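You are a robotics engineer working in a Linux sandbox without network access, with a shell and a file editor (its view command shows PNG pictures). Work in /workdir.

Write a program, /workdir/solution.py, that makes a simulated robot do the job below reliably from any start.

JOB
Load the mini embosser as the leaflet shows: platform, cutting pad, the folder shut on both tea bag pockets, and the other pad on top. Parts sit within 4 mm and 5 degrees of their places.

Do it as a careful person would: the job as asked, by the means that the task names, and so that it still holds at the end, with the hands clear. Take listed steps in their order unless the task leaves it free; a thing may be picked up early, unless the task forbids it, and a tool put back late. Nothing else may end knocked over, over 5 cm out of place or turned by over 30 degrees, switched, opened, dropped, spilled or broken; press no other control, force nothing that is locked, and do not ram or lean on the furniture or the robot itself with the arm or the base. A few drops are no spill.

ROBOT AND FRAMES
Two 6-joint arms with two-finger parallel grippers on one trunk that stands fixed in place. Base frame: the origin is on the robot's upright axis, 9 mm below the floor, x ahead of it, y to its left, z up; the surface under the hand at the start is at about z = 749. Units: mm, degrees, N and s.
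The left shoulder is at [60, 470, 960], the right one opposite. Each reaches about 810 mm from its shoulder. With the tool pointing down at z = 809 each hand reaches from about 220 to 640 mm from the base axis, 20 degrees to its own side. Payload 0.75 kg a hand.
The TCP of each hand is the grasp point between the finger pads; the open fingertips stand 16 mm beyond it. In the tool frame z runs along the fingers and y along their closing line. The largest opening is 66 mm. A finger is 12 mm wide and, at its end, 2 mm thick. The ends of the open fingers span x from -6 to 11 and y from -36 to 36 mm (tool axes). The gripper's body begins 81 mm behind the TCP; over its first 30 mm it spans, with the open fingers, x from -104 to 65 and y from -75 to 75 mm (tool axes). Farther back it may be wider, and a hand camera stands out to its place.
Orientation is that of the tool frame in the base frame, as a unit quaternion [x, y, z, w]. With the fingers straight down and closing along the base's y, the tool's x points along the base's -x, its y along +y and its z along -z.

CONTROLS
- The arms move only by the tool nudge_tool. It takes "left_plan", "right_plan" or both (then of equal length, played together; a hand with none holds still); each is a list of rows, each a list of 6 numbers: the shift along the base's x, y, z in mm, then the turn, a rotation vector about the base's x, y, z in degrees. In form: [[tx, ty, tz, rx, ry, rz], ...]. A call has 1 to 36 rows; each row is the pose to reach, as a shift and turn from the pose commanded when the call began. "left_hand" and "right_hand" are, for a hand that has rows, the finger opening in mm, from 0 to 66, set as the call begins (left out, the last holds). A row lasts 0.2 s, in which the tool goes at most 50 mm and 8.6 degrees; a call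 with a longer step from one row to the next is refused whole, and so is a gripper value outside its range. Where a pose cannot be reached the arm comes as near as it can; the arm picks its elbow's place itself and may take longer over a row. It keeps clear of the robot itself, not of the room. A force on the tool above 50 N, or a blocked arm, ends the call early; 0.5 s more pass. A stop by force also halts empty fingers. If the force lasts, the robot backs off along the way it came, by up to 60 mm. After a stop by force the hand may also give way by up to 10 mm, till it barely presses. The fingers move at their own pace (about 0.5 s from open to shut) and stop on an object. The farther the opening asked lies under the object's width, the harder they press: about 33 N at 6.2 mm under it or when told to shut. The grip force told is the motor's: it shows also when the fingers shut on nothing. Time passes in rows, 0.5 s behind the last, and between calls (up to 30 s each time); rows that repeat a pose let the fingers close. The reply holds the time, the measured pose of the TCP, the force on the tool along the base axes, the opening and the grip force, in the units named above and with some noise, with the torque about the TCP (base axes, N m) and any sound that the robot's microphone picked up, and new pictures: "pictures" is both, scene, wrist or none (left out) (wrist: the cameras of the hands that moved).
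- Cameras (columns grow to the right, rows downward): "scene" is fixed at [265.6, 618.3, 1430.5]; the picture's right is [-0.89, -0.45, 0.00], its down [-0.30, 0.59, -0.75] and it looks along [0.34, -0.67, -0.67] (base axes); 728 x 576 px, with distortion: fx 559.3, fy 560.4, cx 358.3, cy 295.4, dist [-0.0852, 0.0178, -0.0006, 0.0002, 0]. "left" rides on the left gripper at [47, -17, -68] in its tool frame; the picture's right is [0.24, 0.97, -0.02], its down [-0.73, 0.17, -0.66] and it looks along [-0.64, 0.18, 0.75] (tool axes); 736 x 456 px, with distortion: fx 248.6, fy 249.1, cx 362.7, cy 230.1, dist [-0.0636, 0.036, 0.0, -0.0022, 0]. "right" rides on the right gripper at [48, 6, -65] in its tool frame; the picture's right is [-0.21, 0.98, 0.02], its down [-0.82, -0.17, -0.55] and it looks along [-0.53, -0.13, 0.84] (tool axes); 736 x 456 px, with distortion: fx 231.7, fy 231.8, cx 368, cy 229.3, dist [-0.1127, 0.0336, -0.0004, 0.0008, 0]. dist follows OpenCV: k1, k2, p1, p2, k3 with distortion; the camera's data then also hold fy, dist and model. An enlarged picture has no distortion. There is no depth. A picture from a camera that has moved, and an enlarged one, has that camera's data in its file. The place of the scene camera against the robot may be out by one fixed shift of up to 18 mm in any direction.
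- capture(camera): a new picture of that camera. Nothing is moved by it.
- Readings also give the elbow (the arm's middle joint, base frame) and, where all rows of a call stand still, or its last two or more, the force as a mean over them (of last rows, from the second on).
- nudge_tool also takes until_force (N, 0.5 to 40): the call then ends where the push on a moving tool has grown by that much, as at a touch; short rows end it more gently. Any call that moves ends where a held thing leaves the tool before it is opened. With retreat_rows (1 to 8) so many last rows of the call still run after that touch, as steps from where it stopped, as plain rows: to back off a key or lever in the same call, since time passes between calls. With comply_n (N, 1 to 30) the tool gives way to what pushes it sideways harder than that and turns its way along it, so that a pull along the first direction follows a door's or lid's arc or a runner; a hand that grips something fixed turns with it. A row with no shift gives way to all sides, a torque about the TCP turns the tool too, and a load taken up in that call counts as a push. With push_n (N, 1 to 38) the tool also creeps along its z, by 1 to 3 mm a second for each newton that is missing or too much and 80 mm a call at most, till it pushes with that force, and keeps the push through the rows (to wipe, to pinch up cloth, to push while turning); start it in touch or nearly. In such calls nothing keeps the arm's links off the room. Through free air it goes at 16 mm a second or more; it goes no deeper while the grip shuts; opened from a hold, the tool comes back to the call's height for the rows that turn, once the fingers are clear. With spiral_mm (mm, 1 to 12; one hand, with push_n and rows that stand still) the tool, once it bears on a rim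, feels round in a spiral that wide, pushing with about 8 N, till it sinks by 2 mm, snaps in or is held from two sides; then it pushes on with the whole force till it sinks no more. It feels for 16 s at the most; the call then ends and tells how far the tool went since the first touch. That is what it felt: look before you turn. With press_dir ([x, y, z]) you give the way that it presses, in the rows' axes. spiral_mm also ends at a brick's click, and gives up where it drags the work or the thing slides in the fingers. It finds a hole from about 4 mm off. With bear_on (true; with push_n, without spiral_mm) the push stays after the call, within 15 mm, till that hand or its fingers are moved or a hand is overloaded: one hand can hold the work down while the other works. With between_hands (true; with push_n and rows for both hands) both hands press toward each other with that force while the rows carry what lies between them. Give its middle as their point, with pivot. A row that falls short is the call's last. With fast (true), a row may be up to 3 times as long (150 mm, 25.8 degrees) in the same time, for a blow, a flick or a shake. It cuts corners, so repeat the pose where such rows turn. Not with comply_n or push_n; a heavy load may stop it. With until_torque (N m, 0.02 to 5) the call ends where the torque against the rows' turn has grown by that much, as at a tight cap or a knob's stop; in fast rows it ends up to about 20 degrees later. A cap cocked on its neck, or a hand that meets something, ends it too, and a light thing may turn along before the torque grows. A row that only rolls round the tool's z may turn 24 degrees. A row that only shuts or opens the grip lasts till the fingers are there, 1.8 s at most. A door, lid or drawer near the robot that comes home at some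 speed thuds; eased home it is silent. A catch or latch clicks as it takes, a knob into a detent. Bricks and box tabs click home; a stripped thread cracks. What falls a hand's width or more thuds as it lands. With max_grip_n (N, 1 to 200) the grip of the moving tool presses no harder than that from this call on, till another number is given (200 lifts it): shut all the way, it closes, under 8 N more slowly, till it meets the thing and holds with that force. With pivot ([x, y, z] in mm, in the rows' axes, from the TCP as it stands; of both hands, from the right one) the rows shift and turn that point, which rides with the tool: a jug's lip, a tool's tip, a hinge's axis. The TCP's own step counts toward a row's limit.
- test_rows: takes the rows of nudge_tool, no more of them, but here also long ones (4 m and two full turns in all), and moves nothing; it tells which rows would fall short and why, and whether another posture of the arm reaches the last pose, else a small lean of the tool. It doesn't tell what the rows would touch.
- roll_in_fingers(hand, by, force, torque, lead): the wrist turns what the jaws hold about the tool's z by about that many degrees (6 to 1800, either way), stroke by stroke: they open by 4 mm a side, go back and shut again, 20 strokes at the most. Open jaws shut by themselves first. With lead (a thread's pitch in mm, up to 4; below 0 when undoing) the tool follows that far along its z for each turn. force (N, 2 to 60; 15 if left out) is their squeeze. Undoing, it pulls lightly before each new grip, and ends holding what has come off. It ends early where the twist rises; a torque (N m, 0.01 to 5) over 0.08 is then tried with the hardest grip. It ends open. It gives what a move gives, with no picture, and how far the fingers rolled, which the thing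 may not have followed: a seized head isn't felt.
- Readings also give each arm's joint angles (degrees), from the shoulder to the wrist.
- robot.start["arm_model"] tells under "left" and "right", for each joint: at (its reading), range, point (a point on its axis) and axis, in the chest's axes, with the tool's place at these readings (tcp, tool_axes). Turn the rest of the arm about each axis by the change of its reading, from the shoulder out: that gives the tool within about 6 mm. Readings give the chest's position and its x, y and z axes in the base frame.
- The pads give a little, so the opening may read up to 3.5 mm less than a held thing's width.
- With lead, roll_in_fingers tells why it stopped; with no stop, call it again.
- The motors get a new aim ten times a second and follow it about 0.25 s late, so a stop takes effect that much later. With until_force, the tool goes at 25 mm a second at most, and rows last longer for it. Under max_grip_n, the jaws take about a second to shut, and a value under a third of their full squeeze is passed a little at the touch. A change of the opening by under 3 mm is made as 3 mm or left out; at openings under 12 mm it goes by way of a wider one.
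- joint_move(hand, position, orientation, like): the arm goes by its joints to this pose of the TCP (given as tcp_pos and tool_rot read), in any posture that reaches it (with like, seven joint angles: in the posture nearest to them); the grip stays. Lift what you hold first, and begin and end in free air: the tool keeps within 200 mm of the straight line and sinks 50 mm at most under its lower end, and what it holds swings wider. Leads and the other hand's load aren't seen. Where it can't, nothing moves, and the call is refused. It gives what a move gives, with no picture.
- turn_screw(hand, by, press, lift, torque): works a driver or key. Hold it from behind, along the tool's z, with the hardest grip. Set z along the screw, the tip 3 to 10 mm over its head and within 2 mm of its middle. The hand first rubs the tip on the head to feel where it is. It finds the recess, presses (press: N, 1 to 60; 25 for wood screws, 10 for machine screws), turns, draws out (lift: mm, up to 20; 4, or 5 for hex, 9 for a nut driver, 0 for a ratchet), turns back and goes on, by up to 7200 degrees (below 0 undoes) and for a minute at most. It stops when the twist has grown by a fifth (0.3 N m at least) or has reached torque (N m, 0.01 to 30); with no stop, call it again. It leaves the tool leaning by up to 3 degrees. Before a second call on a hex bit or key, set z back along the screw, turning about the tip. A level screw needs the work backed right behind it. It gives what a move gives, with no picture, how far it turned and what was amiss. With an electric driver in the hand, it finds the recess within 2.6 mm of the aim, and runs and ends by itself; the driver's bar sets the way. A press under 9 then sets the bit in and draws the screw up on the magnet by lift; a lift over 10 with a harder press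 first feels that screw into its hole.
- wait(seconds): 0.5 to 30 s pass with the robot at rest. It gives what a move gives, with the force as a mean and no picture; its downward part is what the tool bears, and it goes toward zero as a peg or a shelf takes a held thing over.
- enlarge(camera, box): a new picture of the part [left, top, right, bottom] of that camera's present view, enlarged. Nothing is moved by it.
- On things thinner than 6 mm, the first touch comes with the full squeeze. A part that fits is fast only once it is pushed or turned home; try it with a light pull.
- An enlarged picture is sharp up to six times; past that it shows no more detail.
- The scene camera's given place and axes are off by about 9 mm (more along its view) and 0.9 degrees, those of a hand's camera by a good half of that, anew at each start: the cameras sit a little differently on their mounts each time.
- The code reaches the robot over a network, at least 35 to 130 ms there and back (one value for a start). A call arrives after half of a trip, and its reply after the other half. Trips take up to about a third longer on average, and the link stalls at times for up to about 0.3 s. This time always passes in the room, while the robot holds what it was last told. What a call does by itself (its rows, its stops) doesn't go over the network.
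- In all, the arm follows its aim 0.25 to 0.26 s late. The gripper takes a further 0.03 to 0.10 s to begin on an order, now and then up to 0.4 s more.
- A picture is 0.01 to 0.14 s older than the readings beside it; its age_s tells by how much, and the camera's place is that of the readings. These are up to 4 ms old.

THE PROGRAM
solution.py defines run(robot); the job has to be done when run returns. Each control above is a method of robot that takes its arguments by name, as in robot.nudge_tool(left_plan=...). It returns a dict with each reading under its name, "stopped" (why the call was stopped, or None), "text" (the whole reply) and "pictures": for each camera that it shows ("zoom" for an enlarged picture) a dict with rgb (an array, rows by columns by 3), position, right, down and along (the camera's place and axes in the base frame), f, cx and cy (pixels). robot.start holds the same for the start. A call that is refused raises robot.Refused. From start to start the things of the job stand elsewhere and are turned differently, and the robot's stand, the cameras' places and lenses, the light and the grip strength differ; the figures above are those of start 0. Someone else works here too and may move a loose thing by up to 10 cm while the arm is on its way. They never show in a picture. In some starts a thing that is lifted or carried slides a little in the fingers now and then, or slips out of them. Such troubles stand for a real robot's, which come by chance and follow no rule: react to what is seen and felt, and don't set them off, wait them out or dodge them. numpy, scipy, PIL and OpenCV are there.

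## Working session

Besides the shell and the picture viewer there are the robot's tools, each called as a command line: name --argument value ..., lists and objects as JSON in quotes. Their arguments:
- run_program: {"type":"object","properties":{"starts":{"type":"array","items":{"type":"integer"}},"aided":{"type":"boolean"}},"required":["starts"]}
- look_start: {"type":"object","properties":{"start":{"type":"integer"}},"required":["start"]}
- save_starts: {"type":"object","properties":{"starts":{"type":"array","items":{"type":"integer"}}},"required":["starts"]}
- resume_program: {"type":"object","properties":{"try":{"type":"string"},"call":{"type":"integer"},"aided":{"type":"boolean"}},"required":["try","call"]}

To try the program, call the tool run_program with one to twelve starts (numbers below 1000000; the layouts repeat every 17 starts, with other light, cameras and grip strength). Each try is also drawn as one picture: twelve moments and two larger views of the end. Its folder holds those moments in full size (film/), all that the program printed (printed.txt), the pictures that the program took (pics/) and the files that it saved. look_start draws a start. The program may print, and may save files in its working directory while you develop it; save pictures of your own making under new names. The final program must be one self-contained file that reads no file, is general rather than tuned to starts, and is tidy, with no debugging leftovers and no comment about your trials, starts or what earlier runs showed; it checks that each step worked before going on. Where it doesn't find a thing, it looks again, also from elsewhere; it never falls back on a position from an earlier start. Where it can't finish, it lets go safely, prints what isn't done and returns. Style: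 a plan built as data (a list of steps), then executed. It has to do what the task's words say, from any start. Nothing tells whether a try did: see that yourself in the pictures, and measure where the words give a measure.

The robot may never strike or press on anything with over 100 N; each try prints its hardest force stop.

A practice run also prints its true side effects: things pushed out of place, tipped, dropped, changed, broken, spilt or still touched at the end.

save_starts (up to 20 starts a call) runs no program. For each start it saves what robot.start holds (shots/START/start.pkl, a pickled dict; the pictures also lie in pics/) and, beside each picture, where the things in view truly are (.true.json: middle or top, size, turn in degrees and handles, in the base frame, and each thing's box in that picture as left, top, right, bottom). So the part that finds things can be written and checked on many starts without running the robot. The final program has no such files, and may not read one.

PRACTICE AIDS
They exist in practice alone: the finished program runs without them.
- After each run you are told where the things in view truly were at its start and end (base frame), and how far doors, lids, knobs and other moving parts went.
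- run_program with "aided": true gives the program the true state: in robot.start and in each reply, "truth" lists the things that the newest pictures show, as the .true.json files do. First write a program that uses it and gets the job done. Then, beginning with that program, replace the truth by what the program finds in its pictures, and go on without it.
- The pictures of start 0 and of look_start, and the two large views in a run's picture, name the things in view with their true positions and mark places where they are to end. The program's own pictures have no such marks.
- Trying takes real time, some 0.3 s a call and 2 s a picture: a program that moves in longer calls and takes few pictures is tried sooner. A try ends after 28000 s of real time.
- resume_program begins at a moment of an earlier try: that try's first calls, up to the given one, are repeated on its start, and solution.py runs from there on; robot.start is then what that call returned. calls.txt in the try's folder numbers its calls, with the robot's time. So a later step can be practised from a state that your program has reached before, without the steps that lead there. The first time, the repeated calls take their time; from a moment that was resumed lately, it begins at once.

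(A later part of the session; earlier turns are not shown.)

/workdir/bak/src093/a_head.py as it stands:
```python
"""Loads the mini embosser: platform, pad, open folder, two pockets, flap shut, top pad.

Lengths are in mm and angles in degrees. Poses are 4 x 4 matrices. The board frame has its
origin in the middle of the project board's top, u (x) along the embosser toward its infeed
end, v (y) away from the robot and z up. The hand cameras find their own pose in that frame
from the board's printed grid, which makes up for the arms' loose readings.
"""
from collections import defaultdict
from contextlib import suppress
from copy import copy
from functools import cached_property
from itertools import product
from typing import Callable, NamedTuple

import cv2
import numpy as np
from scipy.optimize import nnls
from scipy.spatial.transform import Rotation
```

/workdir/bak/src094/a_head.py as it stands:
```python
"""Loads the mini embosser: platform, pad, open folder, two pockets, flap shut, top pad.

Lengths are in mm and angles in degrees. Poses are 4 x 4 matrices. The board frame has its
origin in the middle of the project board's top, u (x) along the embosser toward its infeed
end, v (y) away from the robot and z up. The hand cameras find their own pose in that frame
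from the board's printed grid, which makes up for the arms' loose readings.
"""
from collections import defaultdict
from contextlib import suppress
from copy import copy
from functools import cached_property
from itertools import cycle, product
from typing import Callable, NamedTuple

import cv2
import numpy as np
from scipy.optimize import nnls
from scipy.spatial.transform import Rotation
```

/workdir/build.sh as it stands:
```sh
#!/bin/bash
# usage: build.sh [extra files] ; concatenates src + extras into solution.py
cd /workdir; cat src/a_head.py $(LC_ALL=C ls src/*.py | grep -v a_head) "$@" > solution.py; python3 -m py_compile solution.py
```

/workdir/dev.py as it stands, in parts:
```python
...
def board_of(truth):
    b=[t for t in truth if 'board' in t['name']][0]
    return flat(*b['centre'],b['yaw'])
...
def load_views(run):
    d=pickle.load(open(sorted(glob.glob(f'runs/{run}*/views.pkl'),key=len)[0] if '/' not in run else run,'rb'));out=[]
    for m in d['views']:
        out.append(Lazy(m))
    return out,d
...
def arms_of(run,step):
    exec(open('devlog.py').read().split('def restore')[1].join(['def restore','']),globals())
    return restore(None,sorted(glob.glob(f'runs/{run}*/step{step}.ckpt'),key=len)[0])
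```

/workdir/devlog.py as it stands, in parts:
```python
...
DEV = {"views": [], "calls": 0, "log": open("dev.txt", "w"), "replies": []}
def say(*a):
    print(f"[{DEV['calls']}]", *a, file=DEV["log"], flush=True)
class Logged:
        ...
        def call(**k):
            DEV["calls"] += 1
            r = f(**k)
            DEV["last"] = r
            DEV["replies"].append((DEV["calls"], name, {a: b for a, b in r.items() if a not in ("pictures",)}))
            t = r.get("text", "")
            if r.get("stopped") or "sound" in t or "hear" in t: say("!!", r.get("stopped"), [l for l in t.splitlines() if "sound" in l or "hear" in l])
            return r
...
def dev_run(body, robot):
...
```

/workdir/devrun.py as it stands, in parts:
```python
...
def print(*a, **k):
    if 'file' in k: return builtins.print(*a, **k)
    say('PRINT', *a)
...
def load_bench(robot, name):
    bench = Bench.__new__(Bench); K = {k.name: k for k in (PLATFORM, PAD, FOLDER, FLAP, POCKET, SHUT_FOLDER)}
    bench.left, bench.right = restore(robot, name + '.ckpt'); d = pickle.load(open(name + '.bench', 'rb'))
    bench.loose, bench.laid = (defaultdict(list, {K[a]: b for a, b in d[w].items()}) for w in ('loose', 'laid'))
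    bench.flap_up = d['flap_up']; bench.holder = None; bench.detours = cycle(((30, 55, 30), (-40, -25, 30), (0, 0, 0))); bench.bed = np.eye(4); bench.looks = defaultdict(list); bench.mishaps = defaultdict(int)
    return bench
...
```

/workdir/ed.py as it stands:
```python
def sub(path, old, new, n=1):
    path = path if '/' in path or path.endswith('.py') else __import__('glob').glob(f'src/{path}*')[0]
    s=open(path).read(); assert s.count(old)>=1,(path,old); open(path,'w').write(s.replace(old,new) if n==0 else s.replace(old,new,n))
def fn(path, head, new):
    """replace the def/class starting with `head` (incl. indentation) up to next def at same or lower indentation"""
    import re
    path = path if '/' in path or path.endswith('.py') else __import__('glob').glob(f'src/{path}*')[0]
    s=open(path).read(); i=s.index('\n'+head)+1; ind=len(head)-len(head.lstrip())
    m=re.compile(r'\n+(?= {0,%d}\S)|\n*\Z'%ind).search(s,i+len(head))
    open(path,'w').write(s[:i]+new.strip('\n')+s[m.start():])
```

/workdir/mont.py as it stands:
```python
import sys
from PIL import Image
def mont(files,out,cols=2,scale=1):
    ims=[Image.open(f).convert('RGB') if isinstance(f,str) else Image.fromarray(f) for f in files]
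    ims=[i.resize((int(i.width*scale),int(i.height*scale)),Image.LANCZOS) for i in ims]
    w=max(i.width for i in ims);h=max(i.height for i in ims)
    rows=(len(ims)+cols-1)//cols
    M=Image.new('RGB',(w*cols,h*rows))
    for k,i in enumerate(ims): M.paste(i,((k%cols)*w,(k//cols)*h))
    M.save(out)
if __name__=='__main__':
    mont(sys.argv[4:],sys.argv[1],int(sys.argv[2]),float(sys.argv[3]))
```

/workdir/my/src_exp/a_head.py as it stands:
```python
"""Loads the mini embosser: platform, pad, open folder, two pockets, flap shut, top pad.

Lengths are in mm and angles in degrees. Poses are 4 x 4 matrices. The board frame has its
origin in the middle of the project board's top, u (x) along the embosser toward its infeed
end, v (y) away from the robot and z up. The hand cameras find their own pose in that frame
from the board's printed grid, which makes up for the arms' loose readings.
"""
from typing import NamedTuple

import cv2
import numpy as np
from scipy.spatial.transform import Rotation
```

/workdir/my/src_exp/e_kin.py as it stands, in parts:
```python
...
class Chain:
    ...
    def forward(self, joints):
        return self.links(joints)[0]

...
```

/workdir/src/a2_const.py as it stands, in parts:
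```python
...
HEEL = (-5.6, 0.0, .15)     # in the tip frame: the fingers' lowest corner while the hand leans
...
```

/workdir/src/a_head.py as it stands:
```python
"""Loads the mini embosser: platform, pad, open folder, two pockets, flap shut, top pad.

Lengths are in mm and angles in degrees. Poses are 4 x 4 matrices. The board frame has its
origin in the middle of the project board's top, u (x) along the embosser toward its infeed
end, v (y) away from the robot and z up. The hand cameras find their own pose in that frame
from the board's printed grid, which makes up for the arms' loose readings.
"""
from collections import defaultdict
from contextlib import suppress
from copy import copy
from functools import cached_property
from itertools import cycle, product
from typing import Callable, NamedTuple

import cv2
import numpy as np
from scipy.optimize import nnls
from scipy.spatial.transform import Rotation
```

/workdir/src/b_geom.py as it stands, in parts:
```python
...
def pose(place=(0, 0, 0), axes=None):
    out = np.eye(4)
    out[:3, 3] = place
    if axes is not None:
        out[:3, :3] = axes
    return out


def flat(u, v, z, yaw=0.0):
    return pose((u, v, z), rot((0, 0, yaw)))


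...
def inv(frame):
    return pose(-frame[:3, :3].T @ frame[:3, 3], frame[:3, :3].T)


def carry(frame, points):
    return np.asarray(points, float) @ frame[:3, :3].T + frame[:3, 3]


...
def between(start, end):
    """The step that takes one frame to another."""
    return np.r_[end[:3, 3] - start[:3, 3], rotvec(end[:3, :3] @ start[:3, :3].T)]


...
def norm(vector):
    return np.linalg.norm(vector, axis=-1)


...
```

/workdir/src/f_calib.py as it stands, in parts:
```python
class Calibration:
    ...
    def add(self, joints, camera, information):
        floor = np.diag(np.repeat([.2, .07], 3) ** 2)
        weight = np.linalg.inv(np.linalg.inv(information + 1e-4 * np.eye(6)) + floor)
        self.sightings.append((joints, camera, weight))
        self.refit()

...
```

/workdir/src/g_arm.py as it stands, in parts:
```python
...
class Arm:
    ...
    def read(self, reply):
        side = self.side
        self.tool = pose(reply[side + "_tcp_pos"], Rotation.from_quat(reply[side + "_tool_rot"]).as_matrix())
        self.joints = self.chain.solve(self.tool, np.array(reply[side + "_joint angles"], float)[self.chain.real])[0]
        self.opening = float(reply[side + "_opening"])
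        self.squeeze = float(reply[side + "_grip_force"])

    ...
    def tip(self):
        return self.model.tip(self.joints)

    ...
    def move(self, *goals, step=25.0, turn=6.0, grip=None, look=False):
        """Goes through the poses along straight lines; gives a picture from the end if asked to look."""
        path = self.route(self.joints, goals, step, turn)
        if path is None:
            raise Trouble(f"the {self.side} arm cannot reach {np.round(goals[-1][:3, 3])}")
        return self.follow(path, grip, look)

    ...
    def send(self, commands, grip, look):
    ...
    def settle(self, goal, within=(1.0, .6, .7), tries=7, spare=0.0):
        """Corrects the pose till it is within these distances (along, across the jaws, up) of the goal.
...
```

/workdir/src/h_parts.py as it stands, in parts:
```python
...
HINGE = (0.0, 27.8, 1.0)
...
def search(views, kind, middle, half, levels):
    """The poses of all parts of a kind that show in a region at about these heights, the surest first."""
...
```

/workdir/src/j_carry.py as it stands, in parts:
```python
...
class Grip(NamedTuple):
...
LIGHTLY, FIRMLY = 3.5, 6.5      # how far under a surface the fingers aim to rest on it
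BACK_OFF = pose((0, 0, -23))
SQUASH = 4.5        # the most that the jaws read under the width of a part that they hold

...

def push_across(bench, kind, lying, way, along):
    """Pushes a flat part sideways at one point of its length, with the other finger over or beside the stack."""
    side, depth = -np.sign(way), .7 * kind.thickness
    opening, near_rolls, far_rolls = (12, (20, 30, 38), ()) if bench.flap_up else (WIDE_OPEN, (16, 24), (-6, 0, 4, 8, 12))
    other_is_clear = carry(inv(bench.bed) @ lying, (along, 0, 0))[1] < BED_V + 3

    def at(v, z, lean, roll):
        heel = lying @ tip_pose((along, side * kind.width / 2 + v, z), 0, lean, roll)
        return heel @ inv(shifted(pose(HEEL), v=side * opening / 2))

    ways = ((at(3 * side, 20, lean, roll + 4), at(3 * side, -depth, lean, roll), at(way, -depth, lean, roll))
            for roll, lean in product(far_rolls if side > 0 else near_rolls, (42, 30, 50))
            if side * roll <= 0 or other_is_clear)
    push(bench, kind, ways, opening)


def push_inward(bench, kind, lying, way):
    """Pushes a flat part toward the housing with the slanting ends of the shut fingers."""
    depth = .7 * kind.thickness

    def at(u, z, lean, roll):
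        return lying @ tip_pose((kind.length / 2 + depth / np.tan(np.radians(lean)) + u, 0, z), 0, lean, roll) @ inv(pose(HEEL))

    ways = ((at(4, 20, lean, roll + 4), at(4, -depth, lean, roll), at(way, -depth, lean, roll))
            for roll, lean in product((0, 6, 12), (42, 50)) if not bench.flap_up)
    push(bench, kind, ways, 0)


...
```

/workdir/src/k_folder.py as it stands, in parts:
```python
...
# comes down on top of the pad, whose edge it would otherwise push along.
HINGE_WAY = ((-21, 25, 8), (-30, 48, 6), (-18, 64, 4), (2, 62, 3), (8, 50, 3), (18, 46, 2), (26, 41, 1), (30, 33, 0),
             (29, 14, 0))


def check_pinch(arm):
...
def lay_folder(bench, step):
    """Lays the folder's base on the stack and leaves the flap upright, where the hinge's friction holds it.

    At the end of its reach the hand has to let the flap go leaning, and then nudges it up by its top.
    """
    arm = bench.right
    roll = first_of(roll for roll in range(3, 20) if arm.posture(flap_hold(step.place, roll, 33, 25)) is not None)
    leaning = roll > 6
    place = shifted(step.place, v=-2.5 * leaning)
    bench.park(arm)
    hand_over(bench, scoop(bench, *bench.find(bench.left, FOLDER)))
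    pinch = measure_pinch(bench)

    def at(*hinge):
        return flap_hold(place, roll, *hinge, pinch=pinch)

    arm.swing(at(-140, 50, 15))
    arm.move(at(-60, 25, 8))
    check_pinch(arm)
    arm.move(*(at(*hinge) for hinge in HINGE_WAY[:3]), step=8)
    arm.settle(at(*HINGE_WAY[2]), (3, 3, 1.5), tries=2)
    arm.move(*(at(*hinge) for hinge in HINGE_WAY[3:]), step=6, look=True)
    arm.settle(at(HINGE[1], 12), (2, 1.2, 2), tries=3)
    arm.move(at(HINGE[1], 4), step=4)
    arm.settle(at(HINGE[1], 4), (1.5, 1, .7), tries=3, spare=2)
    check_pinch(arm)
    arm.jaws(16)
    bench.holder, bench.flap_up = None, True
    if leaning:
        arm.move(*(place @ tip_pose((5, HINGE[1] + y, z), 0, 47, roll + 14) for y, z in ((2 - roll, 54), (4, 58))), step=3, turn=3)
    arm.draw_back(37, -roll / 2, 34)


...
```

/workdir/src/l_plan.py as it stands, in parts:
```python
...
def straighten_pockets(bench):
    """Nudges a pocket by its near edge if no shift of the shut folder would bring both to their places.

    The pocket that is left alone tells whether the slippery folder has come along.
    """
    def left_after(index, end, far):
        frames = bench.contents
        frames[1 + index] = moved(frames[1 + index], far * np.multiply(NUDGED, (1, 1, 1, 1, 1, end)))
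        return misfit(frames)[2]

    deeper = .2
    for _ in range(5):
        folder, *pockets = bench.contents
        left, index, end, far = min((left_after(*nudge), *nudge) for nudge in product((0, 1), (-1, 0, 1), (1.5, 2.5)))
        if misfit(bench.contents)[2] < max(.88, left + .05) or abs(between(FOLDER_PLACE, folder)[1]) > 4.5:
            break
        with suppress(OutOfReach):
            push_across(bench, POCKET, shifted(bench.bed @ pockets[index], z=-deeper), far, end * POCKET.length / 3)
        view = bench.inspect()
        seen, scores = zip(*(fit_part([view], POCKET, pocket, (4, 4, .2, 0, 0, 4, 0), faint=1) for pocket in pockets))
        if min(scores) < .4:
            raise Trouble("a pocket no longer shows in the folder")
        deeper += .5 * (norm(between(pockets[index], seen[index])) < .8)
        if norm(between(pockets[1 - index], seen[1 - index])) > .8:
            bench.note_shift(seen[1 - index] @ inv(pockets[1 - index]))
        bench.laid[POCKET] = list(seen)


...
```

```bash
cd /workdir && cat devlog.py; python3 - <<'E'
from dev import *
V,d=load_views('096_start130')
B=inv(board_of(d['start']['truth']))
for c,n,r in d['replies']:
    if 247<=c<=250:
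        print(c,r['t'],r['text'][:150].replace('\n',' '))
        for t in r['truth']:
            if any(k in t['name'] for k in('pocket','folder','pad')): print('   ',t['name'],carry(B,t['centre']).round(1),t.get('yaw'),t.get('tilt'),t.get('now'))
E
```

```text
# ---- development logging (never part of the final program)
import pickle, traceback, time
np.set_printoptions(precision=2, suppress=True, linewidth=200)
DEV = {"views": [], "calls": 0, "log": open("dev.txt", "w"), "replies": []}
def say(*a):
    print(f"[{DEV['calls']}]", *a, file=DEV["log"], flush=True)
class Logged:
    def __init__(self, robot):
        self._r = robot; self.start = robot.start; self.Refused = robot.Refused
    def __getattr__(self, name):
        f = getattr(self._r, name)
        def call(**k):
            DEV["calls"] += 1
            r = f(**k)
            DEV["last"] = r
            DEV["replies"].append((DEV["calls"], name, {a: b for a, b in r.items() if a not in ("pictures",)}))
            t = r.get("text", "")
            if r.get("stopped") or "sound" in t or "hear" in t: say("!!", r.get("stopped"), [l for l in t.splitlines() if "sound" in l or "hear" in l])
            return r
        return call
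_picture = Arm.picture
def _logged_picture(self, reply):
    v = _picture(self, reply)
    p = reply["pictures"][self.side]
    v.call = DEV["calls"]
    DEV["views"].append(dict(call=DEV["calls"], side=self.side, pic={a: b for a, b in p.items() if a != "rgb"}, frame=v.frame, tip=v.tip,
        joints=v.joints, opening=v.opening, located=v.located, clear=np.packbits(v.clear), truth=reply.get("truth"),
        jpg=cv2.imencode(".png", np.asarray(p["rgb"])[..., :3])[1]))
    return v
Arm.picture = _logged_picture
DEV["moves"] = []
_follow, _learn = Arm.follow, Arm.learn
def _logged_follow(self, path, grip, look):
    DEV["path"] = path
    return _follow(self, path, grip, look)
def _logged_learn(self, heading, start, rows):
    DEV["moves"].append(dict(call=DEV["calls"], side=self.side, start=start, path=np.array(DEV["path"]), got=self.joints, command=self.command, sag=self.chain.sag(self.joints),
        heading=heading.copy(), was=self.heading.copy(), servo=self.servo.copy(), rows=rows, miss=between(self.model.tip(DEV["path"][-1]), self.tip), tip=self.tip))
    _learn(self, heading, start, rows)
Arm.follow, Arm.learn = _logged_follow, _logged_learn
def dev_run(body, robot):
    t = time.process_time()
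    try: body(Logged(robot))
    except Exception:
        say(traceback.format_exc()); print(traceback.format_exc()[-400:])
    finally:
        say("cpu", time.process_time() - t)
        pickle.dump(DEV["moves"], open("moves.pkl", "wb"))
        pickle.dump(dict(views=DEV["views"], replies=DEV["replies"], start={a: b for a, b in robot.start.items() if a != "pictures"}), open("views.pkl", "wb"))

def checkpoint(name, *arms):
    out = []
    for a in arms:
        d = {k: v for k, v in vars(a).items() if k not in ("robot", "chain", "model")}
        out.append((d, vars(a.chain), {k: v for k, v in vars(a.model).items() if k != "chain"}))
    pickle.dump(out, open(name + ".ckpt", "wb")); say("checkpoint", name)
def restore(robot, path):
    arms = []
    for d, c, m in pickle.load(open(path, "rb")):
        a = Arm.__new__(Arm); vars(a).update(d); a.robot = robot
        a.chain = Chain.__new__(Chain); vars(a.chain).update(c)
        a.model = Calibration.__new__(Calibration); vars(a.model).update(m); a.model.chain = a.chain
        arms.append(a)
    return arms
247 559.6 t: 559.6 left_tcp_pos: [407.1, 212.7, 939.3] left_tool_rot: [-0.524, 0.847, -0.053, -0.068] left_force: [-8.4, 5.7, -2.2] left_torque: [-0.05, -0.21, 
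    mini cutting pad [16.  75.9 45. ] -94.0 0 None
    mini embossing folder [13.1 74.8 48. ] -97.0 0 None
    small tea bag pocket [45.1 75.5 50. ] -92.0 0 None
    small tea bag pocket [-17.1  78.2  50. ] -93.0 0 None
    mini cutting pad [ 219.6 -101.6   12. ] -92.0 0 None
    mini folder flap [13.1 74.8 52. ] None None -0.0
248 561.4 t: 561.4 left_tcp_pos: [407.1, 212.7, 939.3] left_tool_rot: [-0.524, 0.847, -0.053, -0.068] left_force: [-9.5, 4.3, -0.9] left_torque: [-0.08, -0.19, 
    mini cutting pad [16.  75.9 45. ] -94.0 0 None
    mini embossing folder [13.2 73.8 48. ] -96.0 0 None
    small tea bag pocket [45.1 75.5 50. ] -91.0 0 None
    small tea bag pocket [-18.1  77.2  50. ] -92.0 0 None
    mini cutting pad [ 219.6 -101.6   12. ] -92.0 0 None
    mini folder flap [13.2 73.8 52. ] None None -0.0
249 562.5 t: 562.5 left_tcp_pos: [407.1, 212.7, 939.3] left_tool_rot: [-0.524, 0.847, -0.053, -0.068] left_force: [-9.4, 5.9, -1.2] left_torque: [-0.06, -0.22, 
    mini cutting pad [16.  75.9 45. ] -93.0 0 None
    mini embossing folder [22.6 66.3 48. ] -95.0 0 None
    small tea bag pocket [70.1 57.7 50. ] -86.0 0 None
    small tea bag pocket [ 8.1 56.5 50. ] -89.0 0 None
    mini cutting pad [ 219.6 -101.6   12. ] -92.0 0 None
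    mini folder flap [22.6 66.3 52. ] None None -0.0
250 563.9 t: 563.9 left_tcp_pos: [407.1, 212.7, 939.3] left_tool_rot: [-0.524, 0.847, -0.053, -0.068] left_force: [-9.9, 4.9, -1.7] left_torque: [-0.1, -0.24, 0
    mini cutting pad [16.  75.9 45. ] -93.0 0 None
    mini embossing folder [22.6 66.3 48. ] -95.0 0 None
    small tea bag pocket [70.1 57.7 50. ] -86.0 0 None
    small tea bag pocket [ 8.1 56.5 50. ] -89.0 0 None
    mini cutting pad [ 219.6 -101.6   12. ] -92.0 0 None
    mini folder flap [22.6 66.3 52. ] None None -0.0
```

```bash
cd /workdir && cat > my/k.py <<'E'

def stack(r):
    st = pickle.load(open('/workdir/runs/096_start130/views.pkl','rb'))['start']['truth'] if 'B' not in DEV else None
    if st:
        b = [t for t in st if 'board' in t['name']][0]; DEV['B'] = inv(flat(*b['centre'], b['yaw']))
    return ' '.join('%s%s t%s' % (t['name'].split()[-1][:3], (carry(DEV['B'], t['centre']) - (15, 75, 0)).round(), t.get('tilt', t.get('now'))) for t in r['truth'] if any(k in t['name'] for k in ('pocket', 'folder')))
def body(robot):
    bench = load_bench(robot, '/workdir/runs/096_start130/step7'); arm = bench.right
    M = {m['call']: m for m in pickle.load(open('/workdir/runs/096_start130/moves.pkl', 'rb'))}
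    arm.read(robot.start); arm.command = M[248]['command']
    say(stack(robot.wait(seconds=2)))
    a, b = M[248]['command'], M[249]['command']
    for s in np.linspace(0, 1, 7)[1:]:
        r = arm.send([a + (b - a) * s], None, False)
        say((arm.tip[:3, 3] - (15, 75, 0)).round(1), stack(r))
def run(robot):
    DEV['start'] = robot.start; dev_run(body, robot)
E
./build.sh devlog.py devrun.py my/k.py; python3 - <<'E'
from dev import *
L,R=arms_of('096_start130','7')
M = {m['call']: m for m in pickle.load(open('/workdir/runs/096_start130/moves.pkl', 'rb'))}
for c in range(246,251):
    m=M[c];print(c,m['rows'],'goal',(R.model.tip(m['path'][-1])[:3,3]-(15,75,0)).round(1),'got',(m['tip'][:3,3]-(15,75,0)).round(1),'cmd',(R.model.tip(m['command']-m['sag'])[:3,3]-(15,75,0)).round(1),m['was'],m['heading'])
E
```

```text
246 5 goal [-50.    1.1  55.8] got [-49.2   2.2  55.8] cmd [-47.5  -0.2  47.8] [ 1.  1. -1.  1. -1. -1.] [-1.  1. -1.  1.  1.  1.]
247 1 goal [-50.    1.1  55.8] got [-50.2   1.7  56.2] cmd [-50.3  -3.1  47.8] [-1.  1. -1.  1.  1.  1.] [ 1.  1. -1.  1.  1.  1.]
248 4 goal [-50.3  -4.   55.8] got [-50.5  -2.9  54.1] cmd [-51.7  -4.4  67. ] [ 1.  1. -1.  1.  1.  1.] [ 1. -1.  1.  1. -1. -1.]
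249 2 goal [-50.3  -4.   55.8] got [-50.6  -4.6  55.9] cmd [-51.2  -5.1  68.4] [ 1. -1.  1.  1. -1. -1.] [ 1. -1.  1. -1. -1. -1.]
250 2 goal [-50.    1.1  55.8] got [-50.6   0.8  55.3] cmd [-47.1  -1.6  47.1] [ 1. -1.  1. -1. -1. -1.] [-1.  1. -1. -1.  1.  1.]
```

resume_program --try "096_start130" --call 248 --aided true

```text
start 130: the program ran to its end; ended at 570 s after 7 calls; force stops 0; side effects: the hand isn't clear of mini folder; picture: runs/097_start130/film.png
truly, at the start (base frame, mm): mini platform middle [534.0, -356.0, 752.0], turned 89.0 degrees; mini cutting pad middle [450.0, -351.0, 757.0], turned -94.0 degrees; mini embossing folder middle [359.0, 108.0, 759.0], turned 96.0 degrees; small tea bag pocket middle [354.0, -50.0, 756.0], turned -88.0 degrees; small tea bag pocket middle [347.0, -165.0, 756.0], turned -96.0 degrees; mini cutting pad middle [347.0, -345.0, 757.0], turned -92.0 degrees; mini folder flap middle [303.0, 102.0, 759.0], turned to 180.0 degrees (shut 0.0, open 180.0); mini crank middle [519.0, -42.0, 812.0], turned to -0.0 degrees (shut 0.0, open 360.0); mini embosser middle [538.0, -73.0, 794.0], turned -93.0 degrees; mini roller middle [539.0, -50.0, 765.0], turned to -0.0 degrees (shut 0.0, open 360.0); grey project board middle [460.0, -131.0, 745.0], turned -93.0 degrees
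truly, at the end (base frame, mm): mini platform middle [534.0, -151.0, 782.0], turned -94.0 degrees; mini cutting pad middle [535.0, -151.0, 790.0], turned -94.0 degrees; mini embossing folder middle [532.0, -148.0, 793.0], turned -95.0 degrees; small tea bag pocket middle [532.0, -180.0, 795.0], turned -90.0 degrees; small tea bag pocket middle [536.0, -117.0, 795.0], turned -91.0 degrees; mini cutting pad middle [347.0, -345.0, 757.0], turned -92.0 degrees; mini folder flap middle [532.0, -148.0, 797.0], turned to -0.0 degrees (shut 0.0, open 180.0); mini embosser middle [538.0, -73.0, 794.0], turned -93.0 degrees; mini crank middle [519.0, -42.0, 812.0], turned to -0.3 degrees (shut 0.0, open 360.0); mini roller middle [539.0, -50.0, 765.0], turned to -0.3 degrees (shut 0.0, open 360.0); grey project board middle [460.0, -131.0, 745.0], turned -93.0 degrees; leaflet middle [762.0, -123.0, 866.0], turned -101.0 degrees
truly, parts that move: mini folder flap turns from 0 (shut) to 180 (open) degrees: 180 at the start, -0 to 180 on the way, -0 at the end; mini crank turns from 0 (shut) to 360 (open) degrees: -0 at the start, -0.3 to -0 on the way, -0.3 at the end; mini roller turns from 0 (shut) to 360 (open) degrees: -0 at the start, -0.3 to -0 on the way, -0.3 at the end
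```

```bash
cd /workdir && cat runs/097_start130/dev.txt | cut -c1-220; cat > t_kick.py <<'E'
from dev import *
import re
# all true jumps of folder / pockets (>=5 mm in one call) after step6, and the number of pushes
n=0
for p in sorted(glob.glob('runs/0[89]*/dev.txt')+glob.glob('runs/1*/dev.txt')):
    if p[5:8]<sys.argv[1]: continue
    txt=open(p).read();m=re.search(r'\[(\d+)\] checkpoint step6',txt)
    if not m: continue
    V,d=load_views(p.replace('dev.txt','views.pkl'))
    if not d['start'].get('truth'): continue
    k=len(re.findall('pushed',txt[m.end():]));n+=k;last=None;out=[]
    for c,_,r in d['replies']:
        P=[t['centre'] for t in r.get('truth') or [] if 'pocket' in t['name']]
        if c>=int(m[1]) and len(P)==2:
            x=np.mean(P,0)
            if last is not None and norm(x-last)>4.5: out.append((c,round(norm(x-last))))
            last=x
    print(p[5:-8],k,out,end=' | ')
print(n)
E
python3 t_kick.py 083
```

```text
[1] fol[-2. -1. 48.] t0 poc[30.  0. 50.] t0 poc[-33.   2.  50.] t0 fla[-2. -1. 52.] t-0.0
[2] [-50.8  -3.9  54.6] fol[-2. -2. 48.] t0 poc[30. -1. 50.] t0 poc[-33.   1.  50.] t0 fla[-2. -2. 52.] t-0.0
[3] [-50.8  -3.9  54.6] fol[-2. -2. 48.] t0 poc[30. -1. 50.] t0 poc[-33.   1.  50.] t0 fla[-2. -2. 52.] t-0.0
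[4] [-50.7  -4.3  55.1] fol[-2. -2. 48.] t0 poc[30. -1. 50.] t0 poc[-33.   0.  50.] t0 fla[-2. -2. 52.] t-0.0
[5] [-50.7  -4.3  55.1] fol[-2. -2. 48.] t0 poc[30. -1. 50.] t0 poc[-33.   0.  50.] t0 fla[-2. -2. 52.] t-0.0
[6] [-50.7  -4.3  55.1] fol[-2. -2. 48.] t0 poc[30. -1. 50.] t0 poc[-33.   0.  50.] t0 fla[-2. -2. 52.] t-0.0
[7] [-50.4  -4.8  55.7] fol[-2. -2. 48.] t0 poc[30. -1. 50.] t0 poc[-33.   0.  50.] t0 fla[-2. -2. 52.] t-0.0
[7] cpu 0.10563550300000002
083_start100 2 [(240, 6)] | 083_start109 1 [] | 085_start100 0 [] | 086_start102 1 [] | 086_start103 0 [] | 086_start104 0 [] | 086_start105 2 [] | 086_start108 0 [] | 086_start111 2 [] | 086_start112 2 [] | 086_start113 0 [] | 086_start114 0 [(216, 9), (217, 5), (218, 6), (219, 16), (220, 13), (221, 9), (222, 5)] | 086_start115 3 [] | 086_start117 3 [] | 092_start112 1 [] | 093_start114 0 [] | 093_start116 0 [] | 093_start119 1 [] | 093_start120 3 [] | 093_start121 0 [] | 093_start122 1 [] | 093_start123 0 [] | 093_start124 0 [] | 093_start125 0 [] | 093_start126 0 [] | 093_start129 4 [(304, 6), (349, 15), (350, 28), (351, 7)] | 094_start118 0 [] | 094_start129 2 [] | 094_start146 2 [] | 096_start127 2 [] | 096_start128 0 [] | 096_start130 7 [(249, 32), (257, 10), (266, 10), (272, 10), (274, 12), (287, 11), (288, 9), (289, 8), (301, 12), (303, 10), (304, 9)] | 096_start131 0 [] | 096_start132 0 [] | 096_start134 1 [] | 096_start135 1 [] | 096_start136 2 [] | 096_start137 2 [] | 096_start138 0 [] | 096_start139 0 [] | 45
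```

```bash
cd /workdir && cat > t_lf.py <<'E'
from dev import *
import re
# folder / pad truth round the release of the folder
for p in sorted(glob.glob(f'runs/{sys.argv[1]}*/dev.txt')):
    txt=open(p).read();m=re.findall(r'\[(\d+)\]  pinch right',txt)
    if len(m)<4: continue
    V,d=load_views(p.replace('dev.txt','views.pkl'));B=inv(board_of(d['start']['truth']));c0=int(m[-1]);out=[]
    for c,_,r in d['replies']:
        if c0-int(sys.argv[2])<=c<=c0+1:
            T={t['name'].split()[-1]:t for t in r['truth'] if carry(B,t['centre'])[2]>40}
            if 'folder' in T and 'flap' in T:
                f=carry(B,T['folder']['centre'])-(15,75,0)
                out.append('(%.0f %.0f t%s a%.0f)'%(*f[1:],T['folder']['tilt'],T['flap']['now']))
                pad=carry(B,T['pad']['centre'])-(15,75,0) if 'pad' in T else pad
    print(p[5:-8],'pad %.0f %.0f'%(pad[1],pad[2]),*out)
E
python3 t_lf.py 096 2; python3 t_lf.py 093 1
```

```text
096_start127 pad 1 45 (2 49 t3 a90) (-0 48 t2 a89) (1 49 t3 a90) (-0 47 t0 a90)
096_start128 pad -2 45 (5 55 t15 a102) (1 53 t12 a98) (1 49 t4 a90) (-0 47 t0 a90)
096_start130 pad 1 45 (2 50 t4 a91) (-1 49 t2 a90) (-1 49 t2 a89) (-1 48 t0 a90)
096_start131 pad -1 45 (-0 52 t7 a95) (1 54 t12 a99) (0 50 t4 a91) (-1 48 t0 a91)
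096_start132 pad -1 45 (3 52 t7 a94) (-0 51 t6 a93) (-0 50 t3 a90) (-0 48 t0 a90)
096_start133 pad -4 45 (1 53 t5 a91) (0 51 t3 a87) (2 63 t29 a58) (16 48 t1 a60)
096_start134 pad -0 45 (-2 48 t1 a88) (1 48 t1 a88) (2 50 t5 a92) (1 48 t0 a92)
096_start135 pad -1 45 (5 56 t19 a105) (2 52 t10 a97) (0 49 t3 a91) (-1 47 t0 a91)
096_start136 pad -1 45 (1 49 t3 a89) (-1 50 t5 a93) (2 50 t5 a92) (1 47 t0 a92)
096_start137 pad -1 45 (-1 53 t10 a98) (1 54 t12 a99) (1 50 t5 a92) (-1 48 t0 a92)
096_start138 pad -0 45 (-2 52 t3 a90) (-1 54 t6 a92) (-0 51 t3 a87) (-0 48 t0 a87)
096_start139 pad -1 45 (4 55 t16 a103) (1 53 t11 a98) (0 50 t5 a92) (-1 48 t0 a93)
093_start114 pad 0 45 (2 51 t6 a92) (-0 50 t4 a91) (-1 48 t0 a91)
093_start116 pad -1 45 (2 54 t13 a100) (-1 50 t4 a91) (-2 48 t0 a92)
093_start119 pad -0 45 (0 48 t1 a88) (1 49 t4 a91) (1 47 t0 a91)
093_start120 pad -0 45 (2 54 t12 a99) (-0 50 t4 a91) (-1 48 t0 a91)
093_start121 pad -0 45 (1 53 t11 a98) (-0 50 t5 a92) (-0 48 t0 a92)
093_start122 pad 1 45 (1 53 t12 a99) (0 50 t5 a92) (0 48 t0 a92)
093_start123 pad 1 45 (1 52 t3 a86) (1 51 t3 a86) (1 48 t0 a86)
093_start124 pad -0 45 (2 53 t12 a98) (-0 50 t4 a91) (-1 47 t0 a91)
093_start125 pad 0 45 (-1 49 t1 a88) (1 50 t4 a91) (-0 48 t0 a91)
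093_start126 pad 1 45 (2 54 t12 a99) (2 50 t5 a92) (-0 48 t0 a91)
093_start129 pad -0 45 (-1 52 t7 a84) (-4 49 t0 a78) (-4 48 t0 a77)
```

```bash
cd /workdir && ls runs/097_start130/film | tr '\n' ' '; cat > my/k2.py <<'E'

def body(robot):
    bench = load_bench(robot, '/workdir/runs/096_start130/step7'); arm = bench.right
    M = {m['call']: m for m in pickle.load(open('/workdir/runs/096_start130/moves.pkl', 'rb'))}
    arm.read(robot.start); arm.command = M[248]['command']
    a, b = (arm.chain.forward(M[c]['command']) for c in (248, 249))
    r = arm.call([between(a, b).tolist()])
    say((arm.tip[:3, 3] - (15, 75, 0)).round(1), stack(r))
E
./build.sh devlog.py devrun.py my/k.py my/k2.py
```

```text
00_0s.png 01_26s.png 02_55s.png 03_96s.png 04_124s.png 05_162s.png 06_204s.png 07_256s.png 08_320s.png 09_382s.png 10_473s.png 11_570s.png 
```

resume_program --try "096_start130" --call 248 --aided true

```text
start 130: the program ran to its end; ended at 562 s after 1 calls; force stops 0; side effects: mini folder is still touched; picture: runs/098_start130/film.png
truly, at the start (base frame, mm): mini platform middle [534.0, -356.0, 752.0], turned 89.0 degrees; mini cutting pad middle [450.0, -351.0, 757.0], turned -94.0 degrees; mini embossing folder middle [359.0, 108.0, 759.0], turned 96.0 degrees; small tea bag pocket middle [354.0, -50.0, 756.0], turned -88.0 degrees; small tea bag pocket middle [347.0, -165.0, 756.0], turned -96.0 degrees; mini cutting pad middle [347.0, -345.0, 757.0], turned -92.0 degrees; mini folder flap middle [303.0, 102.0, 759.0], turned to 180.0 degrees (shut 0.0, open 180.0); mini crank middle [519.0, -42.0, 812.0], turned to -0.0 degrees (shut 0.0, open 360.0); mini embosser middle [538.0, -73.0, 794.0], turned -93.0 degrees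; mini roller middle [539.0, -50.0, 765.0], turned to -0.0 degrees (shut 0.0, open 360.0); grey project board middle [460.0, -131.0, 745.0], turned -93.0 degrees
truly, at the end (base frame, mm): mini platform middle [534.0, -151.0, 782.0], turned -94.0 degrees; mini cutting pad middle [535.0, -151.0, 790.0], turned -93.0 degrees; mini embossing folder middle [532.0, -148.0, 793.0], turned -95.0 degrees; small tea bag pocket middle [532.0, -180.0, 795.0], turned -90.0 degrees; small tea bag pocket middle [536.0, -117.0, 795.0], turned -91.0 degrees; mini cutting pad middle [347.0, -345.0, 757.0], turned -92.0 degrees; mini folder flap middle [532.0, -148.0, 797.0], turned to -0.0 degrees (shut 0.0, open 180.0); mini embosser middle [538.0, -73.0, 794.0], turned -93.0 degrees; mini crank middle [519.0, -42.0, 812.0], turned to -0.3 degrees (shut 0.0, open 360.0); mini roller middle [539.0, -50.0, 765.0], turned to -0.3 degrees (shut 0.0, open 360.0); grey project board middle [460.0, -131.0, 745.0], turned -93.0 degrees; leaflet middle [762.0, -123.0, 866.0], turned -101.0 degrees
truly, parts that move: mini folder flap turns from 0 (shut) to 180 (open) degrees: 180 at the start, -0 to 180 on the way, -0 at the end; mini crank turns from 0 (shut) to 360 (open) degrees: -0 at the start, -0.3 to -0 on the way, -0.3 at the end; mini roller turns from 0 (shut) to 360 (open) degrees: -0 at the start, -0.3 to -0 on the way, -0.3 at the end
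```

```bash
cd /workdir && cat > t_pz2.py <<'E'
from dev import *
import re
rows=[]
for p in sorted(glob.glob('runs/09[46]*/dev.txt')+glob.glob('runs/1*/dev.txt')):
    txt=open(p).read();m=re.search(r'\[(\d+)\] checkpoint step7',txt)
    if not m: continue
    M={x['call']:x for x in pickle.load(open(p.replace('dev.txt','moves.pkl'),'rb'))}
    for c,rest in re.findall(r'\[(\d+)\] pushed (.*)',txt[m.end():]):
        c=int(c);inw=rest.startswith('in');side=0 if inw else -np.sign(float(rest.split()[-1]))
        z=[carry(M[k]['tip'],np.add(HEEL,(0,side*33,0)))[2] for k in range(c-7,c) if k in M]
        print(p[5:-8],rest,np.round([52.7-a for a in z if a<60],1))
E
python3 t_pz2.py
```

```text
094_start129 44 -1.3 [5.6 5.1 8.  2. ]
094_start129 44 2.3 [3.9 4.7 4.5 5.3]
094_start146 44 1.0 [7.3 2.6 3.2 3.8 6.9 4.7 4.3]
094_start146 -44 2.3 [5.3 4.3 4.1 5.3]
096_start127 44 1.9 [5.3 3.6 4.4 5.6 3.9]
096_start127 -44 1.0 [3.9 5.  3.8 5.5]
096_start130 44 -2.5 [4.4 4.  4.  5. ]
096_start130 -44 -2.0 [4.  3.8 6.1 4.3 4.7]
096_start130 in -19.6 [4.  4.6 3.9 3.5]
096_start130 in -9.3 [4.  3.5 3.8 3.6]
096_start130 in -9.9 [3.4 2.5 2.7 3.5]
096_start130 in -8.2 [1.5 1.8 1.9 1.7 1.7 1.7 1.4]
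096_start130 in -8.8 [1.7 1.9 1.9 1.7 1.7 1.6 1.4]
096_start134 -44 -3.9 [3.9 2.1 4.5]
096_start135 44 1.6 [5.7 3.3 5.1 5.8 3.2]
096_start136 44 -2.5 [4.1 3.9 4.3 4.8]
096_start136 -44 -1.4 [1.6 4.4 5.8 2.5]
096_start137 44 0.7 [3.7 4.3 5.1]
096_start137 -44 -2.6 [3.2 5.2 6.  5.4]
```

```bash
cd /workdir && python3 - <<'E'
from ed import *
sub('j_', '''def push_across(bench, kind, lying, way, along):
    """Pushes a flat part sideways at one point of its length, with the other finger over or beside the stack."""
    side, depth = -np.sign(way), .7 * kind.thickness''', '''def push_across(bench, kind, lying, way, along):
    """Pushes a flat part sideways at one point of its length, with the other finger over or beside the stack."""
    side, depth = -np.sign(way), kind.thickness / 2 + PUSH_LOW''')
sub('j_', "    depth = .7 * kind.thickness\n", "    depth = kind.thickness / 2 + PUSH_LOW\n")
sub('j_', "BACK_OFF = pose((0, 0, -23))\n", "PUSH_LOW = .4       # how far under the middle of its thickness a part is pushed\nBACK_OFF = pose((0, 0, -23))\n")
sub('l_', "    deeper = .2\n", "    deeper = 0.0\n")
sub('k_', "for roll in range(3, 20) if", "for roll in range(4, 20) if")
sub('k_', "leaning = roll > 6", "leaning = roll > 8")
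sub('k_', """    arm.settle(at(HINGE[1], 12), (2, 1.2, 2), tries=3)
    arm.move(at(HINGE[1], 4), step=4)
    arm.settle(at(HINGE[1], 4), (1.5, 1, .7), tries=3, spare=2)""", """    arm.settle(at(HINGE[1], 15), (2, 1.2, 2), tries=3)
    arm.move(at(HINGE[1], HINGE_DROP), step=4)
    arm.settle(at(HINGE[1], HINGE_DROP), (1.5, 1, .7), tries=3, spare=2)""")
sub('k_', "((2 - roll, 54), (4, 58))", "((4 - roll, 54), (4, 58))")
sub('k_', """HINGE_WAY = ((-21, 25, 8), (-30, 48, 6), (-18, 64, 4), (2, 62, 3), (8, 50, 3), (18, 46, 2), (26, 41, 1), (30, 33, 0),
             (29, 14, 0))
""", """HINGE_WAY = ((-21, 25, 8), (-30, 48, 6), (-18, 64, 4), (2, 62, 3), (8, 50, 3), (18, 46, 2), (26, 41, 1), (30, 33, 0),
             (28.5, 17, 0))
HINGE_DROP = 7.0        # how high the hinge is let go: pressed down beyond the pad's edge, it would lever the base up
""")
E
cat > t_sw2.py <<'E'
from dev import *
import re
# pad shift during the folder's sweep, and the hinge angle before it
for p in sorted(sum((glob.glob(f'runs/{a}*/dev.txt') for a in sys.argv[1:]),[])):
    txt=open(p).read();m=re.findall(r'\[(\d+)\]  pinch right',txt)
    if len(m)<4: continue
    V,d=load_views(p.replace('dev.txt','views.pkl'));B=inv(board_of(d['start']['truth']));a,b=int(m[-2]),int(m[-1]);P=[];A=[];U=[]
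    for c,_,r in d['replies']:
        if a<=c<=b+2:
            T={t['name'].split()[-1]:t for t in r['truth'] if carry(B,t['centre'])[2]>40}
            if 'pad' in T: P.append(np.r_[carry(B,T['pad']['centre'])[:2],T['pad']['yaw']])
            if 'flap' in T: A.append(T['flap']['now'])
            if c==a+1: U=carry(B,T['folder']['centre'])[0]-carry(B,T['flap']['centre'])[0]
    print(p[14:-8],'a%.0f p%.0f'%(A[1],U),(P[-1]-P[0]).round().astype(int),'end %.0f'%A[-1],end=' | ')
E
python3 t_sw2.py 093 096
```

```text
114 a155 p0 [0 0 0] end 91 | 116 a157 p-0 [0 0 0] end 92 | 119 a165 p-0 [0 0 0] end 91 | 120 a169 p0 [0 0 0] end 91 | 121 a161 p0 [0 0 0] end 92 | 122 a167 p-0 [0 0 0] end 92 | 123 a166 p-0 [1 1 0] end 86 | 124 a164 p0 [0 0 0] end 91 | 125 a156 p-0 [0 0 0] end 91 | 126 a163 p0 [0 0 0] end 91 | 129 a153 p-0 [0 0 0] end 89 | 127 a151 p-0 [0 0 0] end 90 | 128 a160 p-0 [ 0 -1 -1] end 90 | 130 a155 p-0 [ 0  0 -1] end 90 | 131 a153 p-1 [0 0 0] end 91 | 132 a168 p0 [-1 -2 -1] end 90 | 133 a162 p4 [ 0 -3  1] end -0 | 134 a162 p-0 [0 0 0] end 92 | 135 a152 p0 [0 0 0] end 91 | 136 a158 p-0 [ 0 -1 -1] end 92 | 137 a154 p-1 [0 0 0] end 92 | 138 a154 p3 [0 0 0] end 87 | 139 a162 p1 [-1 -1 -1] end 93 | 
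```

```bash
cd /workdir && python3 - <<'E'
from ed import *
sub('k_', "for roll in range(4, 20) if", "for roll in range(5, 20) if")
sub('k_', "leaning = roll > 8", "leaning = roll > 9")
E
./build.sh devlog.py devrun.py
```

```text
(no output)
```

run_program --starts '[133,163]' --aided true

```text
start 133: the program ran to its end; ended at 665 s after 278 calls; force stops 0; side effects: none; picture: runs/099_start133/film.png
truly, at the start (base frame, mm): mini platform middle [557.0, -350.0, 751.0], turned 80.0 degrees; mini cutting pad middle [452.0, -316.0, 756.0], turned -97.0 degrees; mini embossing folder middle [378.0, 143.0, 757.0], turned 99.0 degrees; small tea bag pocket middle [370.0, -11.0, 755.0], turned -91.0 degrees; small tea bag pocket middle [358.0, -126.0, 755.0], turned -99.0 degrees; mini cutting pad middle [350.0, -306.0, 756.0], turned -95.0 degrees; mini folder flap middle [322.0, 134.0, 757.0], turned to 180.0 degrees (shut 0.0, open 180.0); mini crank middle [535.0, -11.0, 810.0], turned to -0.0 degrees (shut 0.0, open 360.0); mini embosser middle [553.0, -43.0, 793.0], turned -96.0 degrees; mini roller middle [555.0, -20.0, 763.0], turned to -0.0 degrees (shut 0.0, open 360.0); grey project board middle [472.0, -97.0, 744.0], turned -96.0 degrees
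truly, at the end (base frame, mm): mini platform middle [548.0, -119.0, 781.0], turned -96.0 degrees; mini cutting pad middle [546.0, -117.0, 789.0], turned -95.0 degrees; mini embossing folder middle [548.0, -120.0, 792.0], turned -97.0 degrees; small tea bag pocket middle [363.0, 30.0, 751.0], turned -77.0 degrees; small tea bag pocket middle [550.0, -89.0, 793.0], turned -94.0 degrees; mini cutting pad middle [352.0, -303.0, 756.0], turned -96.0 degrees; mini folder flap middle [575.0, -124.0, 822.0], turned to 85.4 degrees (shut 0.0, open 180.0); grey project board middle [476.0, -95.0, 744.0], turned -97.0 degrees; mini crank middle [539.0, -10.0, 810.0], turned to -0.3 degrees (shut 0.0, open 360.0); mini embosser middle [557.0, -41.0, 793.0], turned -96.0 degrees; leaflet middle [757.0, -172.0, 865.0], turned -98.0 degrees
truly, parts that move: mini folder flap turns from 0 (shut) to 180 (open) degrees: 180 at the start, 85.4 to 180 on the way, 85.4 at the end; mini crank turns from 0 (shut) to 360 (open) degrees: -0 at the start, -0.3 to -0 on the way, -0.3 at the end; mini roller turns from 0 (shut) to 360 (open) degrees: -0 at the start, -0.3 to -0 on the way, -0.3 at the end

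start 163: the program ran to its end; ended at 1198 s after 529 calls; force stops 2, the hardest at 57 N; side effects: none; picture: runs/099_start163/film.png
truly, at the start (base frame, mm): mini platform middle [619.0, -229.0, 758.0], turned 84.0 degrees; mini cutting pad middle [526.0, -232.0, 763.0], turned -86.0 degrees; mini embossing folder middle [374.0, 211.0, 765.0], turned 86.0 degrees; small tea bag pocket middle [389.0, 53.0, 762.0], turned -80.0 degrees; small tea bag pocket middle [398.0, -62.0, 762.0], turned -88.0 degrees; mini cutting pad middle [423.0, -241.0, 763.0], turned -84.0 degrees; mini folder flap middle [317.0, 215.0, 765.0], turned to 180.0 degrees (shut 0.0, open 180.0); mini crank middle [551.0, 83.0, 818.0], turned to -0.0 degrees (shut 0.0, open 360.0); grey project board middle [505.0, -13.0, 751.0], turned -85.0 degrees; mini embosser middle [574.0, 55.0, 800.0], turned -85.0 degrees; mini roller middle [572.0, 78.0, 771.0], turned to -0.0 degrees (shut 0.0, open 360.0)
truly, at the end (base frame, mm): mini platform middle [581.0, -22.0, 788.0], turned -85.0 degrees; mini cutting pad middle [584.0, -23.0, 805.0], turned -85.0 degrees; mini embossing folder middle [581.0, -22.0, 799.0], turned -88.0 degrees; small tea bag pocket middle [584.0, -53.0, 801.0], turned -89.0 degrees; small tea bag pocket middle [582.0, 11.0, 801.0], turned -87.0 degrees; mini cutting pad middle [582.0, -23.0, 796.0], turned -86.0 degrees; mini folder flap middle [581.0, -22.0, 803.0], turned to -0.0 degrees (shut 0.0, open 180.0); grey project board middle [504.0, -13.0, 751.0], turned -85.0 degrees; mini crank middle [551.0, 83.0, 818.0], turned to -0.9 degrees (shut 0.0, open 360.0); mini embosser middle [574.0, 55.0, 800.0], turned -85.0 degrees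; leaflet middle [787.0, 131.0, 872.0], turned -89.0 degrees
truly, parts that move: mini folder flap turns from 0 (shut) to 180 (open) degrees: 180 at the start, -0 to 180 on the way, -0 at the end; mini crank turns from 0 (shut) to 360 (open) degrees: -0 at the start, -0.9 to -0 on the way, -0.9 at the end; mini roller turns from 0 (shut) to 360 (open) degrees: -0 at the start, -0.9 to -0 on the way, -0.9 at the end
```

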